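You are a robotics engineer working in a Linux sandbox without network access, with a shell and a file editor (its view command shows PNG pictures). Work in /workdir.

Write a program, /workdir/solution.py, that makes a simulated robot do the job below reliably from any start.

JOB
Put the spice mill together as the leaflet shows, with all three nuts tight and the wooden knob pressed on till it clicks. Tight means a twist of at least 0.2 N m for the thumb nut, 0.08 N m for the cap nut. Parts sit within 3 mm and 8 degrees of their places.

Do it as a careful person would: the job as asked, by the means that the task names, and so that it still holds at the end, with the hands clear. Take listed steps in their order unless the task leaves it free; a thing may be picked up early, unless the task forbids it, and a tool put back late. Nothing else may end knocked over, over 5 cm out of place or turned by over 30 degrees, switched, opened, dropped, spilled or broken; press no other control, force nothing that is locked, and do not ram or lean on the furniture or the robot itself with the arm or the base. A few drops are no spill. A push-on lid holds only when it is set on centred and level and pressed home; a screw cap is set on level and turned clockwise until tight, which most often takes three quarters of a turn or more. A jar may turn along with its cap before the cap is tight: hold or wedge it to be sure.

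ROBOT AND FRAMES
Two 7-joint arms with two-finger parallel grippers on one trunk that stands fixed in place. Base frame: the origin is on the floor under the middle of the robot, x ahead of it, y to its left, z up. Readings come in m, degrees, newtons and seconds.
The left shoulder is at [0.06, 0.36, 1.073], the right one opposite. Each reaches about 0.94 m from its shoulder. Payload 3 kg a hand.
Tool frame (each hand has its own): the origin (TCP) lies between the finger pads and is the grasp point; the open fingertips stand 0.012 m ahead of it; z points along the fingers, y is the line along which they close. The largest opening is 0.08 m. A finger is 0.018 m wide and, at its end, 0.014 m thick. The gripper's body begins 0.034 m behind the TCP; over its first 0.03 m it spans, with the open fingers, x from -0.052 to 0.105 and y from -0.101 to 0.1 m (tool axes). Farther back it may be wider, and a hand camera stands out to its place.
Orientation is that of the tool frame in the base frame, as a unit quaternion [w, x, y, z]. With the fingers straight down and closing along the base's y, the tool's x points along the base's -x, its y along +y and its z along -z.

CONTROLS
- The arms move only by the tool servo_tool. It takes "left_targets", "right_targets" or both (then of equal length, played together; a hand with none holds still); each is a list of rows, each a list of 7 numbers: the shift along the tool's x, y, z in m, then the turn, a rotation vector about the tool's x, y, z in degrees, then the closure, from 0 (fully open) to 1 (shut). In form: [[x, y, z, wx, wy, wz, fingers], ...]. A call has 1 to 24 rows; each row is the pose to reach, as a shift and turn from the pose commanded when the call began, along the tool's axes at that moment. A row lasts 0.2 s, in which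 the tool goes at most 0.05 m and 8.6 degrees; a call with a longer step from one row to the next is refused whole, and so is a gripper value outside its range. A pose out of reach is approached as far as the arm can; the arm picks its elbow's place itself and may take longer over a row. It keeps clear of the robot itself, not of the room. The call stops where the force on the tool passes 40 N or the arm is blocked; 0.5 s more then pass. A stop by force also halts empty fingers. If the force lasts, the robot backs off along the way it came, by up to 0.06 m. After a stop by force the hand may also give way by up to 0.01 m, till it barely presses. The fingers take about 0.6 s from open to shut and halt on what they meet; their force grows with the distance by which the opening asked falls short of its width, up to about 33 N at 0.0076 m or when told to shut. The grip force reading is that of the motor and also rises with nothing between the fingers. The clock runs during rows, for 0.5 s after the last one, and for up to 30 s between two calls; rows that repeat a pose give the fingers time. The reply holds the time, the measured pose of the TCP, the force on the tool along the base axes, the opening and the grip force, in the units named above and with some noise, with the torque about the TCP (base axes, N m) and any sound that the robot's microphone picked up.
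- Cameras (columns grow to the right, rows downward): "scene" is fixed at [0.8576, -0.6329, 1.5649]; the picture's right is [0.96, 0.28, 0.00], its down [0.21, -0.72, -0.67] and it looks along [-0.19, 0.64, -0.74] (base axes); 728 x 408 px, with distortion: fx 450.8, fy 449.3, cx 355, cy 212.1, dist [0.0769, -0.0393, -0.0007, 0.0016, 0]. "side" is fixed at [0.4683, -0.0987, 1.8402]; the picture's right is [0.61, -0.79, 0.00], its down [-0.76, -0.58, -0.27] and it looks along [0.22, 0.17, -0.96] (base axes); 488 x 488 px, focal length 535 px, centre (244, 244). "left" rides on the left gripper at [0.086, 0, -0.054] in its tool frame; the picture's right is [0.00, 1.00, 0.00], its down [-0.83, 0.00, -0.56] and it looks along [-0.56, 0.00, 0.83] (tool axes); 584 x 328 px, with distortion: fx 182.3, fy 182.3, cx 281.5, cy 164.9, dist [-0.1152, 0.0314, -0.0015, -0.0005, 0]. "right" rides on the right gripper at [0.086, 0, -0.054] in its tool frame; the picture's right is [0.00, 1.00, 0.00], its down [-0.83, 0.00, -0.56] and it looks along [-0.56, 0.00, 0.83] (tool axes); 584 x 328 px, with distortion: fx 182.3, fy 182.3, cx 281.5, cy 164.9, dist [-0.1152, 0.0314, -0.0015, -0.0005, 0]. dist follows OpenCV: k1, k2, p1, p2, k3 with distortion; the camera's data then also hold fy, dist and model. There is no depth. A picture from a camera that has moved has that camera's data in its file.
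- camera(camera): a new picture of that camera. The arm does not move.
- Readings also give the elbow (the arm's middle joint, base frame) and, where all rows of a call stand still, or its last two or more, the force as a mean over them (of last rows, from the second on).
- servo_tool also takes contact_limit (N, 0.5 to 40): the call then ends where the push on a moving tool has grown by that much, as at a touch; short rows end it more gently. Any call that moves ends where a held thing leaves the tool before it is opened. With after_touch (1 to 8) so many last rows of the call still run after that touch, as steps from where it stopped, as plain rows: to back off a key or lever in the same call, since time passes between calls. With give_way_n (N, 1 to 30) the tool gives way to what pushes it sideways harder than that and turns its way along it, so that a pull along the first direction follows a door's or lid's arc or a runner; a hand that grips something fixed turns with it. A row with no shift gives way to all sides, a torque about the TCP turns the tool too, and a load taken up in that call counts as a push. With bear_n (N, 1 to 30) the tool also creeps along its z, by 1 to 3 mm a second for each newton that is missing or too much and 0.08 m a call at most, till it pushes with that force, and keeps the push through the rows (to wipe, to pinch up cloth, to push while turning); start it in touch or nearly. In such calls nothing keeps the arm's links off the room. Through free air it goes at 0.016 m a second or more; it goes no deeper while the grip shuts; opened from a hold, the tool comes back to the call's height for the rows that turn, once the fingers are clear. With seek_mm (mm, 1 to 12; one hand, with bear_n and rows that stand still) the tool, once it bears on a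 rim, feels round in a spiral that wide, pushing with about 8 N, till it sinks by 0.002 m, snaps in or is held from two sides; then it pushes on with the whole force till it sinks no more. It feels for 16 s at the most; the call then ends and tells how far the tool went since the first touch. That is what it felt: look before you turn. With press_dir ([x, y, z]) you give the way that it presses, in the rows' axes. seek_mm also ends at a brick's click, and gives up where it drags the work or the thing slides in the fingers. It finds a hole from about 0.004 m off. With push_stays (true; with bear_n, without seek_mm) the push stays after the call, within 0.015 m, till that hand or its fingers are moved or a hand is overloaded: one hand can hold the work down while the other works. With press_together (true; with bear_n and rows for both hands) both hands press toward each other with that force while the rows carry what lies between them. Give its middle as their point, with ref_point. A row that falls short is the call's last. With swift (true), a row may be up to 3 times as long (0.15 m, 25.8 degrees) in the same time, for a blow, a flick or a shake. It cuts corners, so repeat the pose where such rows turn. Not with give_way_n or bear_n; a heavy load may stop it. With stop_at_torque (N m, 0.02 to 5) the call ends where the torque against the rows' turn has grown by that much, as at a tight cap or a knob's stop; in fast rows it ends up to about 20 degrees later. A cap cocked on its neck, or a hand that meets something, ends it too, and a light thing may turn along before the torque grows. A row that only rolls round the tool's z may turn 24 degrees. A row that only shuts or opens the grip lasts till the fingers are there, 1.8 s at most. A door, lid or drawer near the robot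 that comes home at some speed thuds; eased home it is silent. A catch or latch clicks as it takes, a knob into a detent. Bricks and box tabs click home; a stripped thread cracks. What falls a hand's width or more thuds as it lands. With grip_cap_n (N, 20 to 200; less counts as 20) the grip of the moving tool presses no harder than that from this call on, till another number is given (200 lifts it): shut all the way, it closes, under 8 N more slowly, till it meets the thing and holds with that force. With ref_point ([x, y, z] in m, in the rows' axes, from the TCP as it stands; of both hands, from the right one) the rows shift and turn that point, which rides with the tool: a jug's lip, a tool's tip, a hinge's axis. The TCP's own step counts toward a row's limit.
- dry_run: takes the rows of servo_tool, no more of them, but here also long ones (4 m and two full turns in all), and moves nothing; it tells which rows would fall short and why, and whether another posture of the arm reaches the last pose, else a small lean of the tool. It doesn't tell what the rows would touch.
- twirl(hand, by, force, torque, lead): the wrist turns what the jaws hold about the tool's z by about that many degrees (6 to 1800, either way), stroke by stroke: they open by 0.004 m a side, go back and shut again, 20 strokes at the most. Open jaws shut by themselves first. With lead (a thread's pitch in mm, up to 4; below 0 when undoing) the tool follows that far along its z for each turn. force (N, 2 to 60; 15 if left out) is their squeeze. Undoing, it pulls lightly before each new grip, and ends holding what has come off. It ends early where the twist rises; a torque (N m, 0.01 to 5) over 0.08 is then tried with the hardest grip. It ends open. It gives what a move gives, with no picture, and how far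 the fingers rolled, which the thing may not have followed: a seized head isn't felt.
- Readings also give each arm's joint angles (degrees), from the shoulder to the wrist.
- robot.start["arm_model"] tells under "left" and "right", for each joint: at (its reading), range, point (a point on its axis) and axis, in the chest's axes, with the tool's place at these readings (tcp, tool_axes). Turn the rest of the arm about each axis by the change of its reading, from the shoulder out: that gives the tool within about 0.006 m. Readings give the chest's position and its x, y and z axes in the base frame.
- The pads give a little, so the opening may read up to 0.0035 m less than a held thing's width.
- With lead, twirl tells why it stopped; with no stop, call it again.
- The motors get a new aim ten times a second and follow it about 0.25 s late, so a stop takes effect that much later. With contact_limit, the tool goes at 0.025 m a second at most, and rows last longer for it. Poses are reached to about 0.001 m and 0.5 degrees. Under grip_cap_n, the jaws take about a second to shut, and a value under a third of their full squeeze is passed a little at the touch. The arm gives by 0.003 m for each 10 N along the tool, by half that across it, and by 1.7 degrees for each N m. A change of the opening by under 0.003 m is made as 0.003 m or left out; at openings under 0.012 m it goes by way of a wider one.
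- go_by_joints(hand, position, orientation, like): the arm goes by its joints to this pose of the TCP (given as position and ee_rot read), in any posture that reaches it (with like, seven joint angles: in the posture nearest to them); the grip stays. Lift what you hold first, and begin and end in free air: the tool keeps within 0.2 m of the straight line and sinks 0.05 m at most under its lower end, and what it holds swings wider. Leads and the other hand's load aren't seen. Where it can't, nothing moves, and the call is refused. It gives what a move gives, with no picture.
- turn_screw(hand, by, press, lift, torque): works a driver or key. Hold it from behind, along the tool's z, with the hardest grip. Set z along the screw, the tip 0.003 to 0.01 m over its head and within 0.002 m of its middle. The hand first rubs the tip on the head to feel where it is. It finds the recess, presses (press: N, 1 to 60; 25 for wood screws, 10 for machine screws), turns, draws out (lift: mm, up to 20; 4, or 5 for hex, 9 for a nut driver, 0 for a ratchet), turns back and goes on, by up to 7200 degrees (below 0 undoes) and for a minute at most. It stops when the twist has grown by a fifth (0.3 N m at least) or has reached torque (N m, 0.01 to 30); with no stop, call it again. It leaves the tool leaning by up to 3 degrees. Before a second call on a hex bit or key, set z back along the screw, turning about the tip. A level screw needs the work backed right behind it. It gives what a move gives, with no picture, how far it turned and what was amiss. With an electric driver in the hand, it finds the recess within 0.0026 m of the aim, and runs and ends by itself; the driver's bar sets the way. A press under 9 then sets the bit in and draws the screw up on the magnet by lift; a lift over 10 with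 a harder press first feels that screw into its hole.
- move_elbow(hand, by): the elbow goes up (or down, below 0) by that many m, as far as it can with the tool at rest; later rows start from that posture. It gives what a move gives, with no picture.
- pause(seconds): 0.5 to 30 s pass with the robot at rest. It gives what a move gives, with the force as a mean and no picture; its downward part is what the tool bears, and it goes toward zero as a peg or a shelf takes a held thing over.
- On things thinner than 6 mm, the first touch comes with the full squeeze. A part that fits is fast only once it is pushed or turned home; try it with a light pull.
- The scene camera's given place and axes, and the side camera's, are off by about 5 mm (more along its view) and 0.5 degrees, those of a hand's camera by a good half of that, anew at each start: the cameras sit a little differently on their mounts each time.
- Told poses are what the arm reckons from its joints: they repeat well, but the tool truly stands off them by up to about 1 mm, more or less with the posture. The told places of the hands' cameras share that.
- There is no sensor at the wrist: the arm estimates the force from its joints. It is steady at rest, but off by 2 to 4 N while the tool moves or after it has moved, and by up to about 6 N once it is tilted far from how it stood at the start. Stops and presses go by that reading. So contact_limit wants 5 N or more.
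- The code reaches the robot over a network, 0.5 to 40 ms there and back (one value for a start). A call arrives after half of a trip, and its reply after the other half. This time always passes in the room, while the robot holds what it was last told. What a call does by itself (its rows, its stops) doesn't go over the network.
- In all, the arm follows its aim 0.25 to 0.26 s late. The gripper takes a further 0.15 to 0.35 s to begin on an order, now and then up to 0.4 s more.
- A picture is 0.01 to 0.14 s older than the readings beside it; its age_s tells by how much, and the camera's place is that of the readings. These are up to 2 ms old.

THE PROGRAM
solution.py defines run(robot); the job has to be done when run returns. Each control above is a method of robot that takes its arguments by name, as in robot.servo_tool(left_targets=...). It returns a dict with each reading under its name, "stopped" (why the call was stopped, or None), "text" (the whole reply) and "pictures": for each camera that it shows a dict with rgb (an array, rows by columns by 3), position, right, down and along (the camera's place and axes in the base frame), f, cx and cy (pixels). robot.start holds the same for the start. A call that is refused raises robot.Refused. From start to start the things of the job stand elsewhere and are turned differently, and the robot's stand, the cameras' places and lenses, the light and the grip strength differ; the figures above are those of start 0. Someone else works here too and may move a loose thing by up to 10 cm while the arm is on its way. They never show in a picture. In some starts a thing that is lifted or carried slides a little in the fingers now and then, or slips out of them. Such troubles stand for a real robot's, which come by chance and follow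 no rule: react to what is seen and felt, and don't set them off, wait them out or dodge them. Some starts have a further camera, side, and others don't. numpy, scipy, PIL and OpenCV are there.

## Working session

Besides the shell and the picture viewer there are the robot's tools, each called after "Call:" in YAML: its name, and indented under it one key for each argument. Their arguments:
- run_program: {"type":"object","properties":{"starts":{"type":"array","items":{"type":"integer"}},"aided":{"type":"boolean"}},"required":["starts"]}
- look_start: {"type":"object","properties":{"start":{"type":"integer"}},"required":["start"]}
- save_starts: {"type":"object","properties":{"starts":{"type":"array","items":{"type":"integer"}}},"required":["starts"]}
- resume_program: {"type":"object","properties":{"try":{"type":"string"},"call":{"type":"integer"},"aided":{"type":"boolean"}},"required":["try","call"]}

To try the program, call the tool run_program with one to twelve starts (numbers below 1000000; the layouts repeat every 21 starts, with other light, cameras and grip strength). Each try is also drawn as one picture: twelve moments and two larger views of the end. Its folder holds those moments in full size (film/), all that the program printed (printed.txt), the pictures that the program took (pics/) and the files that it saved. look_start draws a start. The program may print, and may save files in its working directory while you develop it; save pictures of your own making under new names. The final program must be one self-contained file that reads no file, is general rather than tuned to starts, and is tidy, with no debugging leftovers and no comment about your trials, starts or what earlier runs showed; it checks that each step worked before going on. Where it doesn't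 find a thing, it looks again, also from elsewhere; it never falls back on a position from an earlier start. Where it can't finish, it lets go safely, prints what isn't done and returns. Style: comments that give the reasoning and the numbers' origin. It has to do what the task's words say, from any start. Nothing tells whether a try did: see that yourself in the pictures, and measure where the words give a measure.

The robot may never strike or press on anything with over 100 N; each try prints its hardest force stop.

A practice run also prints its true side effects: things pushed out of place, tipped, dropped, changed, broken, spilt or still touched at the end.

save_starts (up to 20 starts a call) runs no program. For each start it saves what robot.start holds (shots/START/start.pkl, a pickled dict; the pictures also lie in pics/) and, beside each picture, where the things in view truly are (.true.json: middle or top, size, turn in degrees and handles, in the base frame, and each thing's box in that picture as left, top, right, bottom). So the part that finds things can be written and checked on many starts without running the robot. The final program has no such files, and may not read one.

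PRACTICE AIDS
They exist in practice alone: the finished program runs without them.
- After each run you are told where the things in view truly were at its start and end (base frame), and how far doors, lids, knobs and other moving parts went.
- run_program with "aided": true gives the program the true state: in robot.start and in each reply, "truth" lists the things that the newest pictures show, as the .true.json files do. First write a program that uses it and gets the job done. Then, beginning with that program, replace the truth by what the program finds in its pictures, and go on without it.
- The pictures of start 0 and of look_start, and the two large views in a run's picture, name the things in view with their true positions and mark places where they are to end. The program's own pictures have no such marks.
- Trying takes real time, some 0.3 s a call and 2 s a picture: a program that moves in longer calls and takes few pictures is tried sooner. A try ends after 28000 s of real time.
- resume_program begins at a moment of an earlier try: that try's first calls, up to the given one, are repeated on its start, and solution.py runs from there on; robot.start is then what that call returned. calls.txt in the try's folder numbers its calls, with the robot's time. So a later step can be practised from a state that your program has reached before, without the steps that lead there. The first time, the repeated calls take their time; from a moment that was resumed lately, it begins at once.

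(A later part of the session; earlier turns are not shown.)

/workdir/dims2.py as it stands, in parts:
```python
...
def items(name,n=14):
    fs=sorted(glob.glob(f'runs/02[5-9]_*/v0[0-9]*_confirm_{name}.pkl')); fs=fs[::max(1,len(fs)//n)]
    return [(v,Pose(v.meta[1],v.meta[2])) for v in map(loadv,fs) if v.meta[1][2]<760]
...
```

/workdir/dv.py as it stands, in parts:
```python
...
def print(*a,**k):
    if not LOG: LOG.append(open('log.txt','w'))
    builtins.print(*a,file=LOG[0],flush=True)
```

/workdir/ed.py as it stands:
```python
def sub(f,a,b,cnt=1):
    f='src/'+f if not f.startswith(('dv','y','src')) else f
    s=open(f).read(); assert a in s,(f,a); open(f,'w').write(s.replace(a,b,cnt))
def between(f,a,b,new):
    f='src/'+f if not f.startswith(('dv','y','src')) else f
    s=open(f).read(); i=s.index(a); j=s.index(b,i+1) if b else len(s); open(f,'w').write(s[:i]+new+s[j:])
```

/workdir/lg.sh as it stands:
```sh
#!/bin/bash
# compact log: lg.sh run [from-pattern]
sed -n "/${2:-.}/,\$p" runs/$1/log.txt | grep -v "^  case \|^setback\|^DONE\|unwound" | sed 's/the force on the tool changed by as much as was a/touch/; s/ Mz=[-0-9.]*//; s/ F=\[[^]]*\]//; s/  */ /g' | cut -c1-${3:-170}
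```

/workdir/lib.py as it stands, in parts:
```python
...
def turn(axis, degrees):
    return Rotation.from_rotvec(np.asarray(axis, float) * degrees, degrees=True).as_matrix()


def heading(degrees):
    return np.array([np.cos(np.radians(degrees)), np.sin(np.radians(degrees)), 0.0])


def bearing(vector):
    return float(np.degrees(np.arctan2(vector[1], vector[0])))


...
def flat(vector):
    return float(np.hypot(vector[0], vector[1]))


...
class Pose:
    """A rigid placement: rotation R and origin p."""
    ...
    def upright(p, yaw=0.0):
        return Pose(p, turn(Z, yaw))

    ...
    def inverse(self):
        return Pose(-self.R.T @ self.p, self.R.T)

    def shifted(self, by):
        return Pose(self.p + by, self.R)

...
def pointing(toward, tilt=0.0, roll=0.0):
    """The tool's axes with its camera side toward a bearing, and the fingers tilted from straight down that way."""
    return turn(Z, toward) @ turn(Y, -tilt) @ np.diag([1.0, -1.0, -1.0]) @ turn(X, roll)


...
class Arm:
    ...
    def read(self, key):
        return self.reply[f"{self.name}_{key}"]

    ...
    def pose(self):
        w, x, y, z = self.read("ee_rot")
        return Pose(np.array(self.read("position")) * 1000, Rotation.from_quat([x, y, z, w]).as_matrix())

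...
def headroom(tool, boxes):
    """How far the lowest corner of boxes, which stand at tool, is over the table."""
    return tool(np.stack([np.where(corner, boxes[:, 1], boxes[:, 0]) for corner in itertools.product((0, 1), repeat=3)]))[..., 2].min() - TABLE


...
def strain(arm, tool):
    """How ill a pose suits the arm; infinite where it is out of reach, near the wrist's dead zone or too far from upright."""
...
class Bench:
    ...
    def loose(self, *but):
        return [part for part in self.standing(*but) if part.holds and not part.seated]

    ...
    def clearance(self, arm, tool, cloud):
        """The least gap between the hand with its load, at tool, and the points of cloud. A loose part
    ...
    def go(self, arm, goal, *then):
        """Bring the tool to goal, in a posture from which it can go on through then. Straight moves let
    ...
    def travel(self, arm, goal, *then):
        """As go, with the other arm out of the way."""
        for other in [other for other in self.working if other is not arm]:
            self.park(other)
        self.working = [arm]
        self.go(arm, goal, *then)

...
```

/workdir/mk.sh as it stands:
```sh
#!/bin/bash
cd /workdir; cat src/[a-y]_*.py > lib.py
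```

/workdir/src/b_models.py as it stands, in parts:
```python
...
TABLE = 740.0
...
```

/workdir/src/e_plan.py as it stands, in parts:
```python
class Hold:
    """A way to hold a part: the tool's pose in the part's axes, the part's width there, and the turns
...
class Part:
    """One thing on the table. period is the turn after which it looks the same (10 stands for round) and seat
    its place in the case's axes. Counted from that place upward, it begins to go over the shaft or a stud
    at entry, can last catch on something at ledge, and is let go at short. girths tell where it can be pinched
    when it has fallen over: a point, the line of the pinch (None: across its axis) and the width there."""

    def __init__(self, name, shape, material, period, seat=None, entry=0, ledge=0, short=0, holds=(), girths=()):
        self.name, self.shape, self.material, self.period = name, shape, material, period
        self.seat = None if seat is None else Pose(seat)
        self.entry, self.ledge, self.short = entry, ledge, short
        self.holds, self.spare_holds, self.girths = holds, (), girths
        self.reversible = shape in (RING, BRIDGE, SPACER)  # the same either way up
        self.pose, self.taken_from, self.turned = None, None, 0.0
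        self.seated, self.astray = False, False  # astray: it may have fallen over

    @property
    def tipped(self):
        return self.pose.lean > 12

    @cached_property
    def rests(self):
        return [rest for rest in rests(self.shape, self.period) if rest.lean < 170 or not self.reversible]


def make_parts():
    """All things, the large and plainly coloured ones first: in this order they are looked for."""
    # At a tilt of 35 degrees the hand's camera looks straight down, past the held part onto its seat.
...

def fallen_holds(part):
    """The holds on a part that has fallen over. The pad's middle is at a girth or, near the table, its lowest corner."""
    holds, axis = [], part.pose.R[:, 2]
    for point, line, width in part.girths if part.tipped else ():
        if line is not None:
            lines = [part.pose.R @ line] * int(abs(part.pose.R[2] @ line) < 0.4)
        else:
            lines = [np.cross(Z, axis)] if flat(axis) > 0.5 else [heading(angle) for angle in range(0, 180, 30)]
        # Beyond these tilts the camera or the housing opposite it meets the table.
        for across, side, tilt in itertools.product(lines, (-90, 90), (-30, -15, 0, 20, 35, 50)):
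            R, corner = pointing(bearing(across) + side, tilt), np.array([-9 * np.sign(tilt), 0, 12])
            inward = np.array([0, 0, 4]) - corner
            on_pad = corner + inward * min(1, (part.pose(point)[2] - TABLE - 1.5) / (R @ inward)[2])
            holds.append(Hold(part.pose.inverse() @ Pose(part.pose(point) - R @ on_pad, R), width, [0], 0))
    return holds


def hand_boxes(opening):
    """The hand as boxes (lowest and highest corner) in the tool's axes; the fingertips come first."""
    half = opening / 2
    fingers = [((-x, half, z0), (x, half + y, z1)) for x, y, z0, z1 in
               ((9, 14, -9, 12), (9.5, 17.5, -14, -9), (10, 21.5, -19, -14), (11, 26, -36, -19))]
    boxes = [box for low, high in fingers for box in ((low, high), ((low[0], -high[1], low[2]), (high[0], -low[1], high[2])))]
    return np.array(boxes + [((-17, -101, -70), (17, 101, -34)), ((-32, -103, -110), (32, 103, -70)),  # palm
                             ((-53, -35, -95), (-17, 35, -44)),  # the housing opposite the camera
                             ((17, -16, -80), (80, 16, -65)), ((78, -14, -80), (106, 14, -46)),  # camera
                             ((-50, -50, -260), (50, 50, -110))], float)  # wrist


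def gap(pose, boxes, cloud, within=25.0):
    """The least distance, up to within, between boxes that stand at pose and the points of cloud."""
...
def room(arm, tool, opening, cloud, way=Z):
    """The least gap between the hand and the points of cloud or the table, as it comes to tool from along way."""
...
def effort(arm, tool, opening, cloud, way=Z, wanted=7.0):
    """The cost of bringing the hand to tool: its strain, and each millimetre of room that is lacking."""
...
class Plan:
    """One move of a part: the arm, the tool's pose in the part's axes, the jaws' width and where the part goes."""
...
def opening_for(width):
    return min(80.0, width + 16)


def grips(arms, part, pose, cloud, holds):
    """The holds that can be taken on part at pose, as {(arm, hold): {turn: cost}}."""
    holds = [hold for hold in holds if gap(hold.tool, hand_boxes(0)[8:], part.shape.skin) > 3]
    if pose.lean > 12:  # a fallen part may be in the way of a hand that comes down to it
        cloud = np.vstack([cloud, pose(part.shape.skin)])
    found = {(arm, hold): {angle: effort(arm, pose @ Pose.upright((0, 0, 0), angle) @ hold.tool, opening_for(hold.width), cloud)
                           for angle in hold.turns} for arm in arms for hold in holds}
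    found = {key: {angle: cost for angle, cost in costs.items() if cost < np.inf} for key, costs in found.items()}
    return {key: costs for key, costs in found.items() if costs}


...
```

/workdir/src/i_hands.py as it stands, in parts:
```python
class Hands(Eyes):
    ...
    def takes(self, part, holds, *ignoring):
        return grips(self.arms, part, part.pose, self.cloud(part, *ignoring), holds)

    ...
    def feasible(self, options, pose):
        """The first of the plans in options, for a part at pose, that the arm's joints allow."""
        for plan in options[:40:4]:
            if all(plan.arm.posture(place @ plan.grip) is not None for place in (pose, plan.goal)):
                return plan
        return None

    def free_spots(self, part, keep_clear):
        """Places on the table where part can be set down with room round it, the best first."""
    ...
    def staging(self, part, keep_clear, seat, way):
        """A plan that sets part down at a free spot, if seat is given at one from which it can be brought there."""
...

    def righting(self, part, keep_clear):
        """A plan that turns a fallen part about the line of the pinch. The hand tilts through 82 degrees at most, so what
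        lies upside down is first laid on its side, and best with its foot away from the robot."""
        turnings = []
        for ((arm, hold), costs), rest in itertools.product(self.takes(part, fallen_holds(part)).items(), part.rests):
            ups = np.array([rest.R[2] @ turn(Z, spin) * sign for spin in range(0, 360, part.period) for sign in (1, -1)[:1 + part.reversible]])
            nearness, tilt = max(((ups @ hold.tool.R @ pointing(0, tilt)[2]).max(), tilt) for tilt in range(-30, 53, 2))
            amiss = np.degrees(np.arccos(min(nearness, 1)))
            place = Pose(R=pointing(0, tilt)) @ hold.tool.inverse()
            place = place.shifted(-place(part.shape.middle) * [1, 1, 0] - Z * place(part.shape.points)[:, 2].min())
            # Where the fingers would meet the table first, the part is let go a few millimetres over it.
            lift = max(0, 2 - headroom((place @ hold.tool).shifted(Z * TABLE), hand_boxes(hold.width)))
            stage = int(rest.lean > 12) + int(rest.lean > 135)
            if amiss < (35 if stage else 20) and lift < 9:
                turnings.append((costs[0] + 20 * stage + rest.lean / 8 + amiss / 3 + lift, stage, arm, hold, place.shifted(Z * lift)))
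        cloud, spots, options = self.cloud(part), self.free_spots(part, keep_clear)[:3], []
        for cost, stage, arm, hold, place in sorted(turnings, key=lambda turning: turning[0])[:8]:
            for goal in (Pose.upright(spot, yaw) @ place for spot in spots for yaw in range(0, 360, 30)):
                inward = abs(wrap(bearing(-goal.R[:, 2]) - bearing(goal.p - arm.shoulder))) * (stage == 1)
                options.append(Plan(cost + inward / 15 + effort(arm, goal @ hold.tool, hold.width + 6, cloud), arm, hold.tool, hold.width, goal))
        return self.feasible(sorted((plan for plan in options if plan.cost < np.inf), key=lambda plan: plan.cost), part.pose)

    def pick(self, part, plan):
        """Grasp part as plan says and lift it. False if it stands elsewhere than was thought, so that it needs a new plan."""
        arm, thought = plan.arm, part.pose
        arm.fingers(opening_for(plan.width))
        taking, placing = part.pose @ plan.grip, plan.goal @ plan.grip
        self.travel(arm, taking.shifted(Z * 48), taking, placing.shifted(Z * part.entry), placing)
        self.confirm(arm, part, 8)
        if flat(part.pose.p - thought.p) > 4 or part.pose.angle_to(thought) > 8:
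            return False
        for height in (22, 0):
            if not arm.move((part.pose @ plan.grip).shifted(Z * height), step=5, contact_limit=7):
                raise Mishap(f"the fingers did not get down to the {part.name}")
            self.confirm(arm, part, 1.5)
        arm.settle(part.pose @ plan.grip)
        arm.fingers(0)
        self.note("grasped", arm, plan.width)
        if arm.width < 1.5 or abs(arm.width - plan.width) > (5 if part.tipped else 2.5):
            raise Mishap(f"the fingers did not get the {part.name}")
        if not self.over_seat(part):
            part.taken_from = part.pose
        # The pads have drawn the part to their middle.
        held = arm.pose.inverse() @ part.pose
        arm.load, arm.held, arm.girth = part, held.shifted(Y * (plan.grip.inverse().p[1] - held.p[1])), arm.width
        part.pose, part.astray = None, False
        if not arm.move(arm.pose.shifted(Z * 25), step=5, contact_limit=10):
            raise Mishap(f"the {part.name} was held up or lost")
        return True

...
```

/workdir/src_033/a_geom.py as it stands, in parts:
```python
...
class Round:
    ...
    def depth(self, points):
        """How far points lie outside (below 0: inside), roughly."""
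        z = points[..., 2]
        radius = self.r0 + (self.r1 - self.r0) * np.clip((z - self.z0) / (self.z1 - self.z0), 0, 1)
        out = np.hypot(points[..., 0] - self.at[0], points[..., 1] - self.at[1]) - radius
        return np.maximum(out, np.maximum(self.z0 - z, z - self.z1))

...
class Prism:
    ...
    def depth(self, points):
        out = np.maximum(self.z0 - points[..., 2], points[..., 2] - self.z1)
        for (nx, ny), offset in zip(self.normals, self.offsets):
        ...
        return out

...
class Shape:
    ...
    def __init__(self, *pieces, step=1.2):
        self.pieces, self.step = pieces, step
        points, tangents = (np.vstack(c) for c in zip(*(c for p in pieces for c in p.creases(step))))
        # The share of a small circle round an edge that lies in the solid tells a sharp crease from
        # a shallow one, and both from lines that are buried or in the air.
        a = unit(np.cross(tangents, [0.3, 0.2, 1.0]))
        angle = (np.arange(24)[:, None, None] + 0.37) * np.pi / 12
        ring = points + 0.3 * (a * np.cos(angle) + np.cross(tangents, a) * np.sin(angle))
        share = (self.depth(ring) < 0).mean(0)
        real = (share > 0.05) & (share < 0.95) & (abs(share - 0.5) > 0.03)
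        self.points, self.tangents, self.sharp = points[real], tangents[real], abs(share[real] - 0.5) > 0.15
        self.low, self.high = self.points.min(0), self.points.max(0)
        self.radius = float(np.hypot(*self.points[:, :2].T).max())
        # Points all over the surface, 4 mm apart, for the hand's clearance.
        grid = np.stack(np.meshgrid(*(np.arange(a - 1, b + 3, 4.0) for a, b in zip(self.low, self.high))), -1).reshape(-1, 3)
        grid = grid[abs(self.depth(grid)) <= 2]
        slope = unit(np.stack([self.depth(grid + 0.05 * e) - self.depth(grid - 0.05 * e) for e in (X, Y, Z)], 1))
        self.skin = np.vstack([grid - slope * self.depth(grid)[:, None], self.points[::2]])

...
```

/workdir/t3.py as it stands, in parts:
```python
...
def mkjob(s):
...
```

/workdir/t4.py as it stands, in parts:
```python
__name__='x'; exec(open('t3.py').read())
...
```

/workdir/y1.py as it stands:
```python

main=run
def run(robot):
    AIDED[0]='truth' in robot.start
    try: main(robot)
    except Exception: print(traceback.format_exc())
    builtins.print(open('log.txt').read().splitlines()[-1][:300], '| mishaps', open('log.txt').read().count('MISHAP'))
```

```bash
cd /workdir; cat > e_.py <<'E'
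from ed import *
between('e_plan.py','''def grips(''','''    found = {key: {angle''','''def approach(pose, tool):
    """The way back from a grip on a part at pose. Fingers come straight down to what stands, and along their own line to what has fallen."""
    return -tool.R[:, 2] if pose.lean > 12 else Z


def grips(arms, part, pose, cloud, holds):
    """The holds that can be taken on part at pose, as {(arm, hold): {turn: cost}}."""
    def cost(arm, hold, angle):
        tool, opening = pose @ Pose.upright((0, 0, 0), angle) @ hold.tool, opening_for(hold.width)
        way = approach(pose, tool)
        total = effort(arm, tool, opening, cloud, way)
        if way is not Z and total < np.inf:
            skin = pose(part.shape.skin)
            if min(room(arm, tool, opening, skin, way), room(arm, tool.shifted(way * 48), opening, np.vstack([cloud, skin]))) < 1.2:
                return np.inf
        return total

    holds = [hold for hold in holds if gap(hold.tool, hand_boxes(0)[8:], part.shape.skin) > 3]
    found = {(arm, hold): {angle: cost(arm, hold, angle) for angle in hold.turns} for arm in arms for hold in holds}
''')
sub('i_hands.py','''        self.travel(arm, taking.shifted(Z * 48), taking,''','''        way = approach(part.pose, taking)
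        self.travel(arm, taking.shifted(way * 48), taking,''')
sub('i_hands.py','''(part.pose @ plan.grip).shifted(Z * height)''','''(part.pose @ plan.grip).shifted(way * height)''')
E
python3 e_.py; ./mk.sh; cat > t8.py <<'E'
__name__='x'; exec(open('t3.py').read())
job,T=mkjob(0)
for n in sys.argv[1:]:
  p=job.parts[n]
  for o in job.loose(p): o.pose=None
  for rest in p.rests[1:]:
    print(n,round(rest.lean))
    for foot in range(-180,180,45):
        P=Pose.upright([700,-150,TABLE],foot-bearing(-rest.R[:,2]))@rest; p.pose=P
        a=job.takes(p,[*p.holds,*p.spare_holds]); b=job.takes(p,fallen_holds(p))
        st=job.staging(p,np.zeros((0,3)),None,Z); r=job.righting(p,np.zeros((0,3)))
        print('  foot',foot,len(a),len(b),sorted({round(np.degrees(np.arccos(h.tool.R[2,2]))) for (_,h) in b}),'staging',st and round(st.cost),'right',r and (round(r.cost),round(r.goal.lean)))
E
python3 t8.py cone hopper crank
```

```text
cone 100
  foot -180 0 28 [30, 45, 50, 60, 65, 80, 81, 82, 84, 95, 100, 110] staging None right (18, 18)
  foot -135 0 27 [30, 45, 50, 60, 65, 80, 81, 82, 84, 95, 100, 110] staging None right (18, 18)
  foot -90 0 28 [30, 45, 50, 60, 65, 80, 81, 82, 84, 95, 100, 110, 115] staging None right (18, 18)
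  foot -45 0 27 [30, 45, 50, 60, 65, 80, 81, 82, 84, 95, 100, 110, 115, 130] staging None right (14, 20)
  foot 0 0 28 [50, 60, 65, 80, 81, 82, 84, 95, 100, 110, 115, 130] staging None right (20, 18)
  foot 45 0 27 [50, 60, 65, 80, 81, 82, 84, 95, 100, 110, 115, 130] staging None right (22, 18)
  foot 90 0 28 [45, 50, 60, 65, 80, 81, 82, 84, 95, 100, 110, 115, 130] staging None right (19, 18)
  foot 135 0 27 [30, 45, 50, 60, 65, 80, 81, 82, 84, 95, 100, 110, 115, 130] staging None right (18, 20)
cone 180/workdir/t8.py:12: RuntimeWarning: invalid value encountered in arccos
  print('  foot',foot,len(a),len(b),sorted({round(np.degrees(np.arccos(h.tool.R[2,2]))) for (_,h) in b}),'staging',st and round(st.cost),'right',r and (round(r.cost),round(r.goal.lean)))
Traceback (most recent call last):
  File "/workdir/t8.py", line 12, in <module>
    print('  foot',foot,len(a),len(b),sorted({round(np.degrees(np.arccos(h.tool.R[2,2]))) for (_,h) in b}),'staging',st and round(st.cost),'right',r and (round(r.cost),round(r.goal.lean)))
                                              ~~~~~^^^^^^^^^^^^^^^^^^^^^^^^^^^^^^^^^^^^^^
ValueError: cannot convert float NaN to integer
```

```bash
cd /workdir; sed -i 's/sorted({round(np.degrees(np.arccos(h.tool.R\[2,2\]))) for (_,h) in b}),//' t8.py; python3 t8.py hopper crank; python3 t4.py 1 cone | cut -c1-200
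```

```text
hopper 74
  foot -180 0 10 staging None right (34, 75)
  foot -135 0 5 staging None right (33, 73)
  foot -90 0 5 staging None right (32, 73)
  foot -45 0 5 staging None right (32, 73)
  foot 0 0 3 staging None right (31, 73)
  foot 45 0 3 staging None right (31, 73)
  foot 90 0 6 staging None right (34, 74)
  foot 135 0 10 staging None right (33, 74)
hopper 180
  foot -180 0 79 staging None right (40, 100)
  foot -135 0 79 staging None right (40, 100)
  foot -90 0 79 staging None right (41, 100)
  foot -45 0 79 staging None right (40, 100)
  foot 0 0 79 staging None right (40, 100)
  foot 45 0 79 staging None right (41, 100)
  foot 90 0 79 staging None right (41, 100)
  foot 135 0 79 staging None right (40, 100)
crank 90
  foot -180 0 6 staging None right (35, 90)
  foot -135 0 6 staging None right (35, 90)
  foot -90 0 6 staging None right (34, 90)
  foot -45 0 8 staging None right (33, 90)
  foot 0 0 12 staging None right (8, 10)
  foot 45 0 14 staging None right (11, 10)
  foot 90 0 8 staging None right (14, 10)
  foot 135 0 9 staging None right (11, 10)
crank 90
  foot -180 0 8 staging None right (34, 90)
  foot -135 0 12 staging None right (35, 90)
  foot -90 0 5 staging None right (34, 90)
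  foot -45 0 8 staging None right (32, 90)
  foot 0 0 7 staging None right (32, 90)
  foot 45 0 6 staging None right (32, 90)
  foot 90 0 6 staging None right (36, 90)
  foot 135 0 7 staging None right (35, 90)
crank 170
  foot -180 0 0 staging None right None
  foot -135 0 0 staging None right None
  foot -90 0 0 staging None right None
  foot -45 0 0 staging None right None
  foot 0 0 0 staging None right None
  foot 45 0 0 staging None right None
  foot 90 0 0 staging None right None
  foot 135 0 0 staging None right None
15 cone lean 100 at [727. 257.] foot -33 5s (cone aside 22 lean 18) ok 4 tilt 42
19 cone lean 100 at [678.   1.] foot -132 7s (cone aside 37 lean 100) (cone aside 20 lean 18) ok 3 tilt 42
8 cone lean 180 at [ 657. -122.] foot 90 7s (cone aside 43 lean 115) (cone aside 20 lean 18) ok 3 tilt 50
8 cone lean 180 at [869. 193.] foot 15 6s (cone aside 54 lean 130) (cone aside 17 lean 20) ok 3 tilt 50
```

```bash
cd /workdir; cat > t9.py <<'E'
__name__='x'; exec(open('t3.py').read())
job,T=mkjob(0); p=job.parts['hopper']; rest=p.rests[1]; arm=job.arms[1]
for o in job.loose(p): o.pose=None
P=Pose.upright([700,-150,TABLE],0-bearing(-rest.R[:,2]))@rest; skin=P(p.shape.skin)
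for hold in p.holds:
  for a in hold.turns:
    tool=P@Pose.upright((0,0,0),a)@hold.tool; way=-tool.R[:,2]
    if strain(arm,tool)<np.inf: print(a,round(tool.lean),round(tool.R[2,1],2),(tool.p-P.p).round(),[round(gap(tool.shifted(way*l),hand_boxes(20),skin),1) for l in (0,8,20,40,70)],round(room(arm,tool.shifted(way*48),20,skin),1), round(headroom(tool,hand_boxes(20))))
E
python3 t9.py; ./lg.sh 033_start21 "examined hopper" 200 | head -12
```

```text
50 146 0.48 [-31.  29.  35.] [0.0, 0.0, 2.3, 15.8, 25.0] 10 38
60 148 0.35 [-32.  33.  29.] [0.0, 0.0, 2.2, 16.2, 25.0] 10 36
70 148 0.21 [-34.  36.  23.] [0.0, 0.0, 2.1, 15.1, 25.0] 10 32
80 146 0.06 [-36.  38.  17.] [0.0, 0.0, 2.1, 15.0, 25.0] 10 25
90 143 -0.1 [-37.  38.  11.] [0.0, 0.0, 2.4, 15.1, 25.0] 10 11
100 138 -0.25 [-39.  38.   4.] [0.0, 0.0, 1.8, 16.2, 25.0] 10 -3
110 132 -0.41 [-41.  36.  -2.] [0.0, 0.0, 2.1, 15.7, 25.0] 10 -15
250 132 0.41 [-41. -36.  -2.] [0.0, 0.0, 2.2, 15.0, 25.0] 10 -15
260 138 0.25 [-39. -38.   4.] [0.0, 0.0, 2.0, 16.2, 25.0] 10 -3
270 143 0.1 [-37. -38.  11.] [0.0, 0.0, 2.3, 15.2, 25.0] 10 11
280 146 -0.06 [-36. -38.  17.] [0.0, 0.0, 2.2, 15.9, 25.0] 10 25
290 148 -0.21 [-34. -36.  23.] [0.0, 0.0, 2.3, 15.1, 25.0] 10 32
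300 148 -0.35 [-32. -33.  29.] [0.0, 0.0, 2.4, 16.2, 25.0] 10 36
310 146 -0.48 [-31. -29.  35.] [0.0, 0.0, 2.3, 15.9, 25.0] 10 38
 #89 examined hopper 0.61 [690.5 532.1 781.7] yaw 180.0 lean 180.0[err 0.5 0d tilt 180]
 found hopper 0.47 [690.5 532.1 781.7] yaw 180.0 lean 180.0[err 0.5 0d tilt 180]
plan hopper at [690.5 532.1 781.7] yaw 180.0 lean 180.0: None
plan hopper at [690.5 532.1 781.7] yaw 180.0 lean 180.0: left cost 39.3 tilt 50->30 wind 90->0 goal [667.2 340. 787.8] yaw 90.0 lean 100.0 t=340
 #93 confirm hopper moved [ 0.2 -1. ] 7.3 lean 180 q 0.62
 #94 confirm hopper moved [0.2 0.3] -2.6 lean 180 q 0.59
 #95 confirm hopper moved [-1.3 -2. ] -1.1 lean 180 q 0.44
MISHAP Mishap('the hopper is not where it was') ['t=350 p=[691.5 526.9 779.3] w=75.9 g=0.2 ']
 unwind t=355 p=[690.9 527.3 823.7] w=79.9 g=0.0 [52.5, 80.5, -67.9, 101.7, 29.1, 44.2, -97.4]
#99 survey t=393 cpu=58 {'hopper': (691, 532, 740, 180)}
 found case 0.83 [765. 87. 740.] yaw -102.0 lean 0.0[err 0.0 -0d tilt 0]
 found hopper 0.75 [690.5 533.9 781.7] yaw -175.3 lean 180.0[err 2.0 0d tilt 180]
```

```bash
cd /workdir; cat > e_.py <<'E'
from ed import *
sub('a_geom.py','''        # Points all over the surface, 4 mm apart, for the hand's clearance.''','''        # Points 4 mm apart all over the surface, and across its openings.''')
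sub('a_geom.py','''    @cached_property
    def middle(self):''','''    @cached_property
    def walls(self):
        """The skin without the points that lie across openings."""
        return self.skin[(self.depth(self.skin + np.array(list(itertools.product((-0.4, 0.4), repeat=3)))[:, None]) < 0).any(0)]

    @cached_property
    def middle(self):''')
sub('e_plan.py','''            skin = pose(part.shape.skin)
            if min(room(arm, tool, opening, skin, way), room(arm, tool.shifted(way * 48), opening, np.vstack([cloud, skin]))) < 1.2:''','''            own = pose(part.shape.walls)
            if min(room(arm, tool, opening, own, way), room(arm, tool.shifted(way * 48), opening, np.vstack([cloud, own]))) < 1.2:''')
sub('e_plan.py','''part.shape.skin) > 3]''','''part.shape.walls) > 3]''')
E
python3 e_.py; ./mk.sh; python3 t8.py hopper; (python3 t4.py 1 hopper cone ring drawer > o1.txt 2>&1 & python3 t4.py 2 hopper shaft drawer ring > o2.txt 2>&1; wait); cat o1.txt o2.txt | cut -c1-200
```

```text
hopper 74
  foot -180 2 10 staging 3 right (34, 75)
  foot -135 1 5 staging 3 right (33, 73)
  foot -90 3 5 staging 1 right (32, 73)
  foot -45 4 5 staging 3 right (32, 73)
  foot 0 4 3 staging 3 right (31, 73)
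  foot 45 3 3 staging 3 right (31, 73)
  foot 90 2 6 staging 1 right (34, 74)
  foot 135 2 10 staging 0 right (33, 74)
hopper 180
  foot -180 0 79 staging None right (40, 100)
  foot -135 0 79 staging None right (40, 100)
  foot -90 0 79 staging None right (41, 100)
  foot -45 0 79 staging None right (40, 100)
  foot 0 0 79 staging None right (40, 100)
  foot 45 0 79 staging None right (41, 100)
  foot 90 0 79 staging None right (41, 100)
  foot 135 0 79 staging None right (40, 100)
15 hopper lean 74 at [647. 329.] foot -68 3s (hopper aside 1 lean 0) ok 0 tilt 43
19 hopper lean 74 at [733. 254.] foot -33 3s (hopper aside 4 lean 0) ok 0 tilt 43
13 hopper lean 180 at [608. 212.] foot 14 6s (hopper aside 40 lean 100) (hopper aside 3 lean 0) ok 2 tilt 43
11 hopper lean 180 at [692. 236.] foot -71 6s (hopper aside 40 lean 100) (hopper aside 3 lean 0) ok 2 tilt 43
20 cone lean 100 at [876. 364.] foot 81 27s (cone aside 37 lean 100) (cone aside 33 lean 100) (cone aside 33 lean 100) (cone aside 33 lean 100) (cone aside 33 lean 100) (cone aside 33 lean 100) (cone 
2 cone lean 100 at [ 746. -120.] foot -122 36s (cone aside 35 lean 100) (cone aside 34 lean 100) (cone aside 34 lean 100) (cone aside 34 lean 100) (cone aside 34 lean 100) (cone aside 34 lean 100) (co
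6 cone lean 180 at [611.  59.] foot -15 7s (cone aside 44 lean 115) (cone aside 16 lean 20) ok 3 tilt 42
20 cone lean 180 at [617. 136.] foot 127 7s (cone aside 42 lean 115) (cone aside 20 lean 18) ok 3 tilt 42
16 ring lean 90 at [832. 293.] foot 136 0s !!!no hand can get at the ring
5 ring lean 90 at [ 721. -114.] foot -177 2s (ring aside 6 lean 170) ok 5 tilt 42
5 drawer lean 90 at [628. 234.] foot -121 1s (drawer aside 9 lean 10) ok 4 tilt 35
15 drawer lean 90 at [674. -43.] foot -142 1s !!!no hand can get at the drawer
7 drawer lean 90 at [717. 208.] foot 55 1s (drawer aside 5 lean 0) ok 2 tilt 45
13 drawer lean 90 at [733. 303.] foot 48 1s (drawer aside 5 lean 0) ok 3 tilt 45
1 drawer lean 90 at [ 642. -105.] foot 95 1s (drawer aside 14 lean 10) ok 8 tilt 35
17 drawer lean 90 at [729. 125.] foot -16 1s !!!the drawer could not be moved
4 drawer lean 175 at [ 638. -211.] foot 2 3s (drawer aside 34 lean 95) (drawer aside 4 lean 0) ok 2 tilt 45
12 drawer lean 175 at [643. 219.] foot -112 2s (drawer aside 38 lean 95) (drawer aside 4 lean 0) ok 2 tilt 45
2 hopper lean 74 at [693. 153.] foot 22 4s (hopper aside 2 lean 0) ok 1 tilt 43
6 hopper lean 74 at [650.   9.] foot 61 3s (hopper aside 3 lean 0) ok 0 tilt 43
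19 hopper lean 180 at [777. 358.] foot 66 5s (hopper aside 39 lean 100) (hopper aside 3 lean 0) ok 0 tilt 43
8 hopper lean 180 at [743. 306.] foot 99 4s (hopper aside 42 lean 100) (hopper aside 3 lean 0) ok 2 tilt 43
20 shaft lean 92 at [879.  75.] foot 70 1s !!!no hand can get at the shaft
6 shaft lean 92 at [ 613. -285.] foot -107 1s ok 5 tilt 57
10 drawer lean 90 at [721. 336.] foot 41 1s !!!no hand can get at the drawer
14 drawer lean 90 at [ 611. -250.] foot 73 0s !!!no hand can get at the drawer
12 drawer lean 90 at [ 706. -182.] foot -118 2s (drawer aside 37 lean 89) (drawer aside 4 lean 0) ok 2 tilt 45
9 drawer lean 90 at [ 675. -277.] foot 118 1s (drawer aside 1 lean 0) ok 2 tilt 45
10 drawer lean 90 at [ 650. -185.] foot -21 1s (drawer aside 10 lean 10) ok 7 tilt 35
2 drawer lean 90 at [ 627. -269.] foot 146 1s (drawer aside 8 lean 10) ok 3 tilt 45
17 drawer lean 175 at [ 665. -274.] foot 119 4s (drawer aside 41 lean 93) (drawer aside 37 lean 91) (drawer aside 4 lean 0) ok 2 tilt 45
14 drawer lean 175 at [ 713. -223.] foot -126 2s (drawer aside 51 lean 110) (drawer aside 3 lean 0) ok 3 tilt 35
20 ring lean 90 at [ 667. -201.] foot -116 3s (thumb nut aside 3 lean 0) (ring aside 13 lean 172) ok 4 tilt 50
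13 ring lean 90 at [696. 257.] foot -15 2s (ring aside 15 lean 8) ok 7 tilt 42
```

```bash
cd /workdir; cat > e_.py <<'E'
from ed import *
between('e_plan.py','''def fallen_holds(part):''','''

def hand_boxes''','''def fallen_holds(part, pose):
    """The holds on a part that has fallen over and lies at pose. The pad's middle is at a girth or, near the table, its lowest corner."""
    holds, axis = [], pose.R[:, 2]
    for point, line, width in part.girths if pose.lean > 12 else ():
        if line is not None:
            lines = [pose.R @ line] * int(abs(pose.R[2] @ line) < 0.4)
        else:
            lines = [np.cross(Z, axis)] if flat(axis) > 0.5 else [heading(angle) for angle in range(0, 180, 30)]
        # Beyond these tilts the camera or the housing opposite it meets the table.
        for across, side, tilt in itertools.product(lines, (-90, 90), (-30, -15, 0, 20, 35, 50)):
            R, corner = pointing(bearing(across) + side, tilt), np.array([-9 * np.sign(tilt), 0, 12])
            inward = np.array([0, 0, 4]) - corner
            on_pad = corner + inward * min(1, (pose(point)[2] - TABLE - 1.5) / (R @ inward)[2])
            holds.append(Hold(pose.inverse() @ Pose(pose(point) - R @ on_pad, R), width, [0], 0))
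    return holds
''')
s=open('src/i_hands.py').read().replace('fallen_holds(part)','fallen_holds(part, part.pose)'); open('src/i_hands.py','w').write(s)
between('i_hands.py','''    def righting(''','''    def pick(''','''    def turnings(self, part, pose, cloud):
        """The turns about the line of a pinch that take a fallen part from pose to one of its rests, the best first:
        a cost, the rest, the arm, the hold, and how the part stands when it is let go."""
        found = []
        for ((arm, hold), costs), rest in itertools.product(grips(self.arms, part, pose, cloud, fallen_holds(part, pose)).items(), part.rests):
            ups = np.array([rest.R[2] @ turn(Z, spin) * sign for spin in range(0, 360, part.period) for sign in (1, -1)[:1 + part.reversible]])
            nearness, tilt = max(((ups @ hold.tool.R @ pointing(0, tilt)[2]).max(), tilt) for tilt in range(-30, 53, 2))
            amiss = np.degrees(np.arccos(min(nearness, 1)))
            place = Pose(R=pointing(0, tilt)) @ hold.tool.inverse()
            place = place.shifted(-place(part.shape.middle) * [1, 1, 0] - Z * place(part.shape.points)[:, 2].min())
            # Where the fingers would meet the table first, the part is let go a few millimetres over it.
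            lift = max(0, 2 - headroom((place @ hold.tool).shifted(Z * TABLE), hand_boxes(hold.width)))
            if amiss < (35 if rest.lean > 12 else 21) and lift < 9:
                cost = costs[0] + 20 * ((rest.lean > 12) + (rest.lean > 135)) + rest.lean / 8 + amiss / 3 + lift
                found.append((cost, rest, arm, hold, place.shifted(Z * lift)))
        return sorted(found, key=lambda turning: turning[0])

    def righting(self, part, keep_clear):
        """A plan that turns a fallen part toward upright. The hand tilts through 82 degrees at most, so what lies upside
        down is first laid on its side, and that in such a place and way that the next hold can be taken."""
        def promising(plan, rest):
            lying = Pose.upright([*plan.goal(part.shape.middle)[:2], TABLE], bearing(plan.goal.R[:, 2]) - bearing(rest.R[:, 2])) @ rest
            return (rest.lean < 12 or grips(self.arms, part, lying, cloud, part.holds)
                    or any(after.lean < 12 for _, after, *_ in self.turnings(part, lying, cloud)))

        cloud, spots, options = self.cloud(part), self.free_spots(part, keep_clear)[:6], []
        for cost, rest, arm, hold, place in self.turnings(part, part.pose, cloud)[:6]:
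            for rank, goal in ((rank, Pose.upright(spot, yaw) @ place) for rank, spot in enumerate(spots) for yaw in range(0, 360, 30)):
                options.append((Plan(cost + rank / 2 + effort(arm, goal @ hold.tool, hold.width + 6, cloud), arm, hold.tool, hold.width, goal), rest))
        options = sorted((option for option in options if option[0].cost < np.inf), key=lambda option: option[0].cost)
        hopeful = (plan for plan, rest in options[:60:2] if promising(plan, rest) and self.feasible([plan], part.pose))
        return next(hopeful, None) or self.feasible([plan for plan, _ in options], part.pose)

''')
E
python3 e_.py; ./mk.sh; (python3 t4.py 1 hopper cone ring crank > o1.txt 2>&1 & python3 t4.py 3 cone cone "cap nut" spacer > o2.txt 2>&1; wait); cat o1.txt o2.txt | cut -c1-200
```

```text
15 hopper lean 74 at [647. 329.] foot -68 2s (hopper aside 1 lean 0) ok 0 tilt 43
19 hopper lean 74 at [733. 254.] foot -33 3s (hopper aside 4 lean 0) ok 0 tilt 43
13 hopper lean 180 at [608. 212.] foot 14 6s (hopper aside 38 lean 98) (hopper aside 1 lean 0) ok 0 tilt 43
11 hopper lean 180 at [692. 236.] foot -71 6s (hopper aside 38 lean 98) (hopper aside 0 lean 0) ok 1 tilt 43
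20 cone lean 100 at [876. 364.] foot 81 8s (cone aside 35 lean 100) (cone aside 18 lean 18) ok 3 tilt 50
2 cone lean 100 at [ 746. -120.] foot -122 14s (cone aside 35 lean 100) (cone aside 19 lean 20) ok 6 tilt 50
6 cone lean 180 at [611.  59.] foot -15 9s (cone aside 42 lean 115) (cone aside 16 lean 20) ok 3 tilt 42
20 cone lean 180 at [617. 136.] foot 127 10s (cone aside 41 lean 115) (cone aside 17 lean 20) ok 3 tilt 50
16 ring lean 90 at [832. 293.] foot 136 0s !!!no hand can get at the ring
5 ring lean 90 at [ 721. -114.] foot -177 2s (ring aside 7 lean 170) ok 6 tilt 50
5 crank lean 90 at [ 793. -104.] foot -103 0s !!!no hand can get at the crank
15 crank lean 90 at [784. 289.] foot 167 0s !!!no hand can get at the crank
18 crank lean 90 at [759. 343.] foot -28 6s (crank aside 32 lean 90) (crank aside 9 lean 10) ok 5 tilt 10
3 crank lean 90 at [ 743. -133.] foot 97 0s !!!no hand can get at the crank
18 crank lean 170 at [ 814. -220.] foot 117 0s !!!no hand can get at the crank
4 crank lean 170 at [663. -83.] foot -66 1s !!!no hand can get at the crank
3 cone lean 100 at [784. 164.] foot -75 3s (cone aside 20 lean 18) ok 4 tilt 42
4 cone lean 100 at [697. 312.] foot 31 7s (cone aside 35 lean 100) (cone aside 18 lean 20) ok 3 tilt 42
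5 cone lean 180 at [ 817. -279.] foot 75 11s (cone aside 46 lean 115) (cone aside 16 lean 20) ok 3 tilt 42
9 cone lean 180 at [ 705. -238.] foot 58 7s (cone aside 41 lean 115) (cone aside 22 lean 18) ok 3 tilt 50
19 cone lean 100 at [777. -87.] foot 87 7s (cone aside 35 lean 100) (cone aside 18 lean 18) ok 3 tilt 42
4 cone lean 100 at [ 797. -142.] foot 119 6s (cone aside 37 lean 100) (cone aside 18 lean 18) ok 3 tilt 50
17 cone lean 180 at [812. 297.] foot -143 8s (cone aside 43 lean 115) (cone aside 15 lean 20) ok 6 tilt 42
13 cone lean 180 at [641. 175.] foot -75 10s (cone aside 41 lean 115) (cone aside 15 lean 20) ok 3 tilt 42
3 cap nut lean 90 at [ 655. -168.] foot 89 5s (cap nut aside 19 lean 8) ok 1 tilt 35
5 cap nut lean 90 at [653. 270.] foot -119 5s (cap nut aside 17 lean 10) ok 1 tilt 35
18 cap nut lean 180 at [ 703. -242.] foot -110 4s (cap nut aside 45 lean 98) (cap nut aside 17 lean 8) ok 0 tilt 35
20 cap nut lean 180 at [660. 284.] foot -134 9s (cap nut aside 42 lean 100) (cap nut aside 17 lean 10) ok 1 tilt 35
8 spacer lean 90 at [839. 362.] foot 75 7s (spacer aside 32 lean 90) (spacer aside 20 lean 170) ok 1 tilt 35
10 spacer lean 90 at [661.  76.] foot 74 9s (spacer aside 32 lean 90) (spacer aside 20 lean 170) ok 0 tilt 35
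```

```bash
cd /workdir; ./mk.sh && cat lib.py dv.py y1.py > solution.py; python3 -m pyflakes lib.py 2>&1 | head
```

```text
python3.13: No module named pyflakes
```

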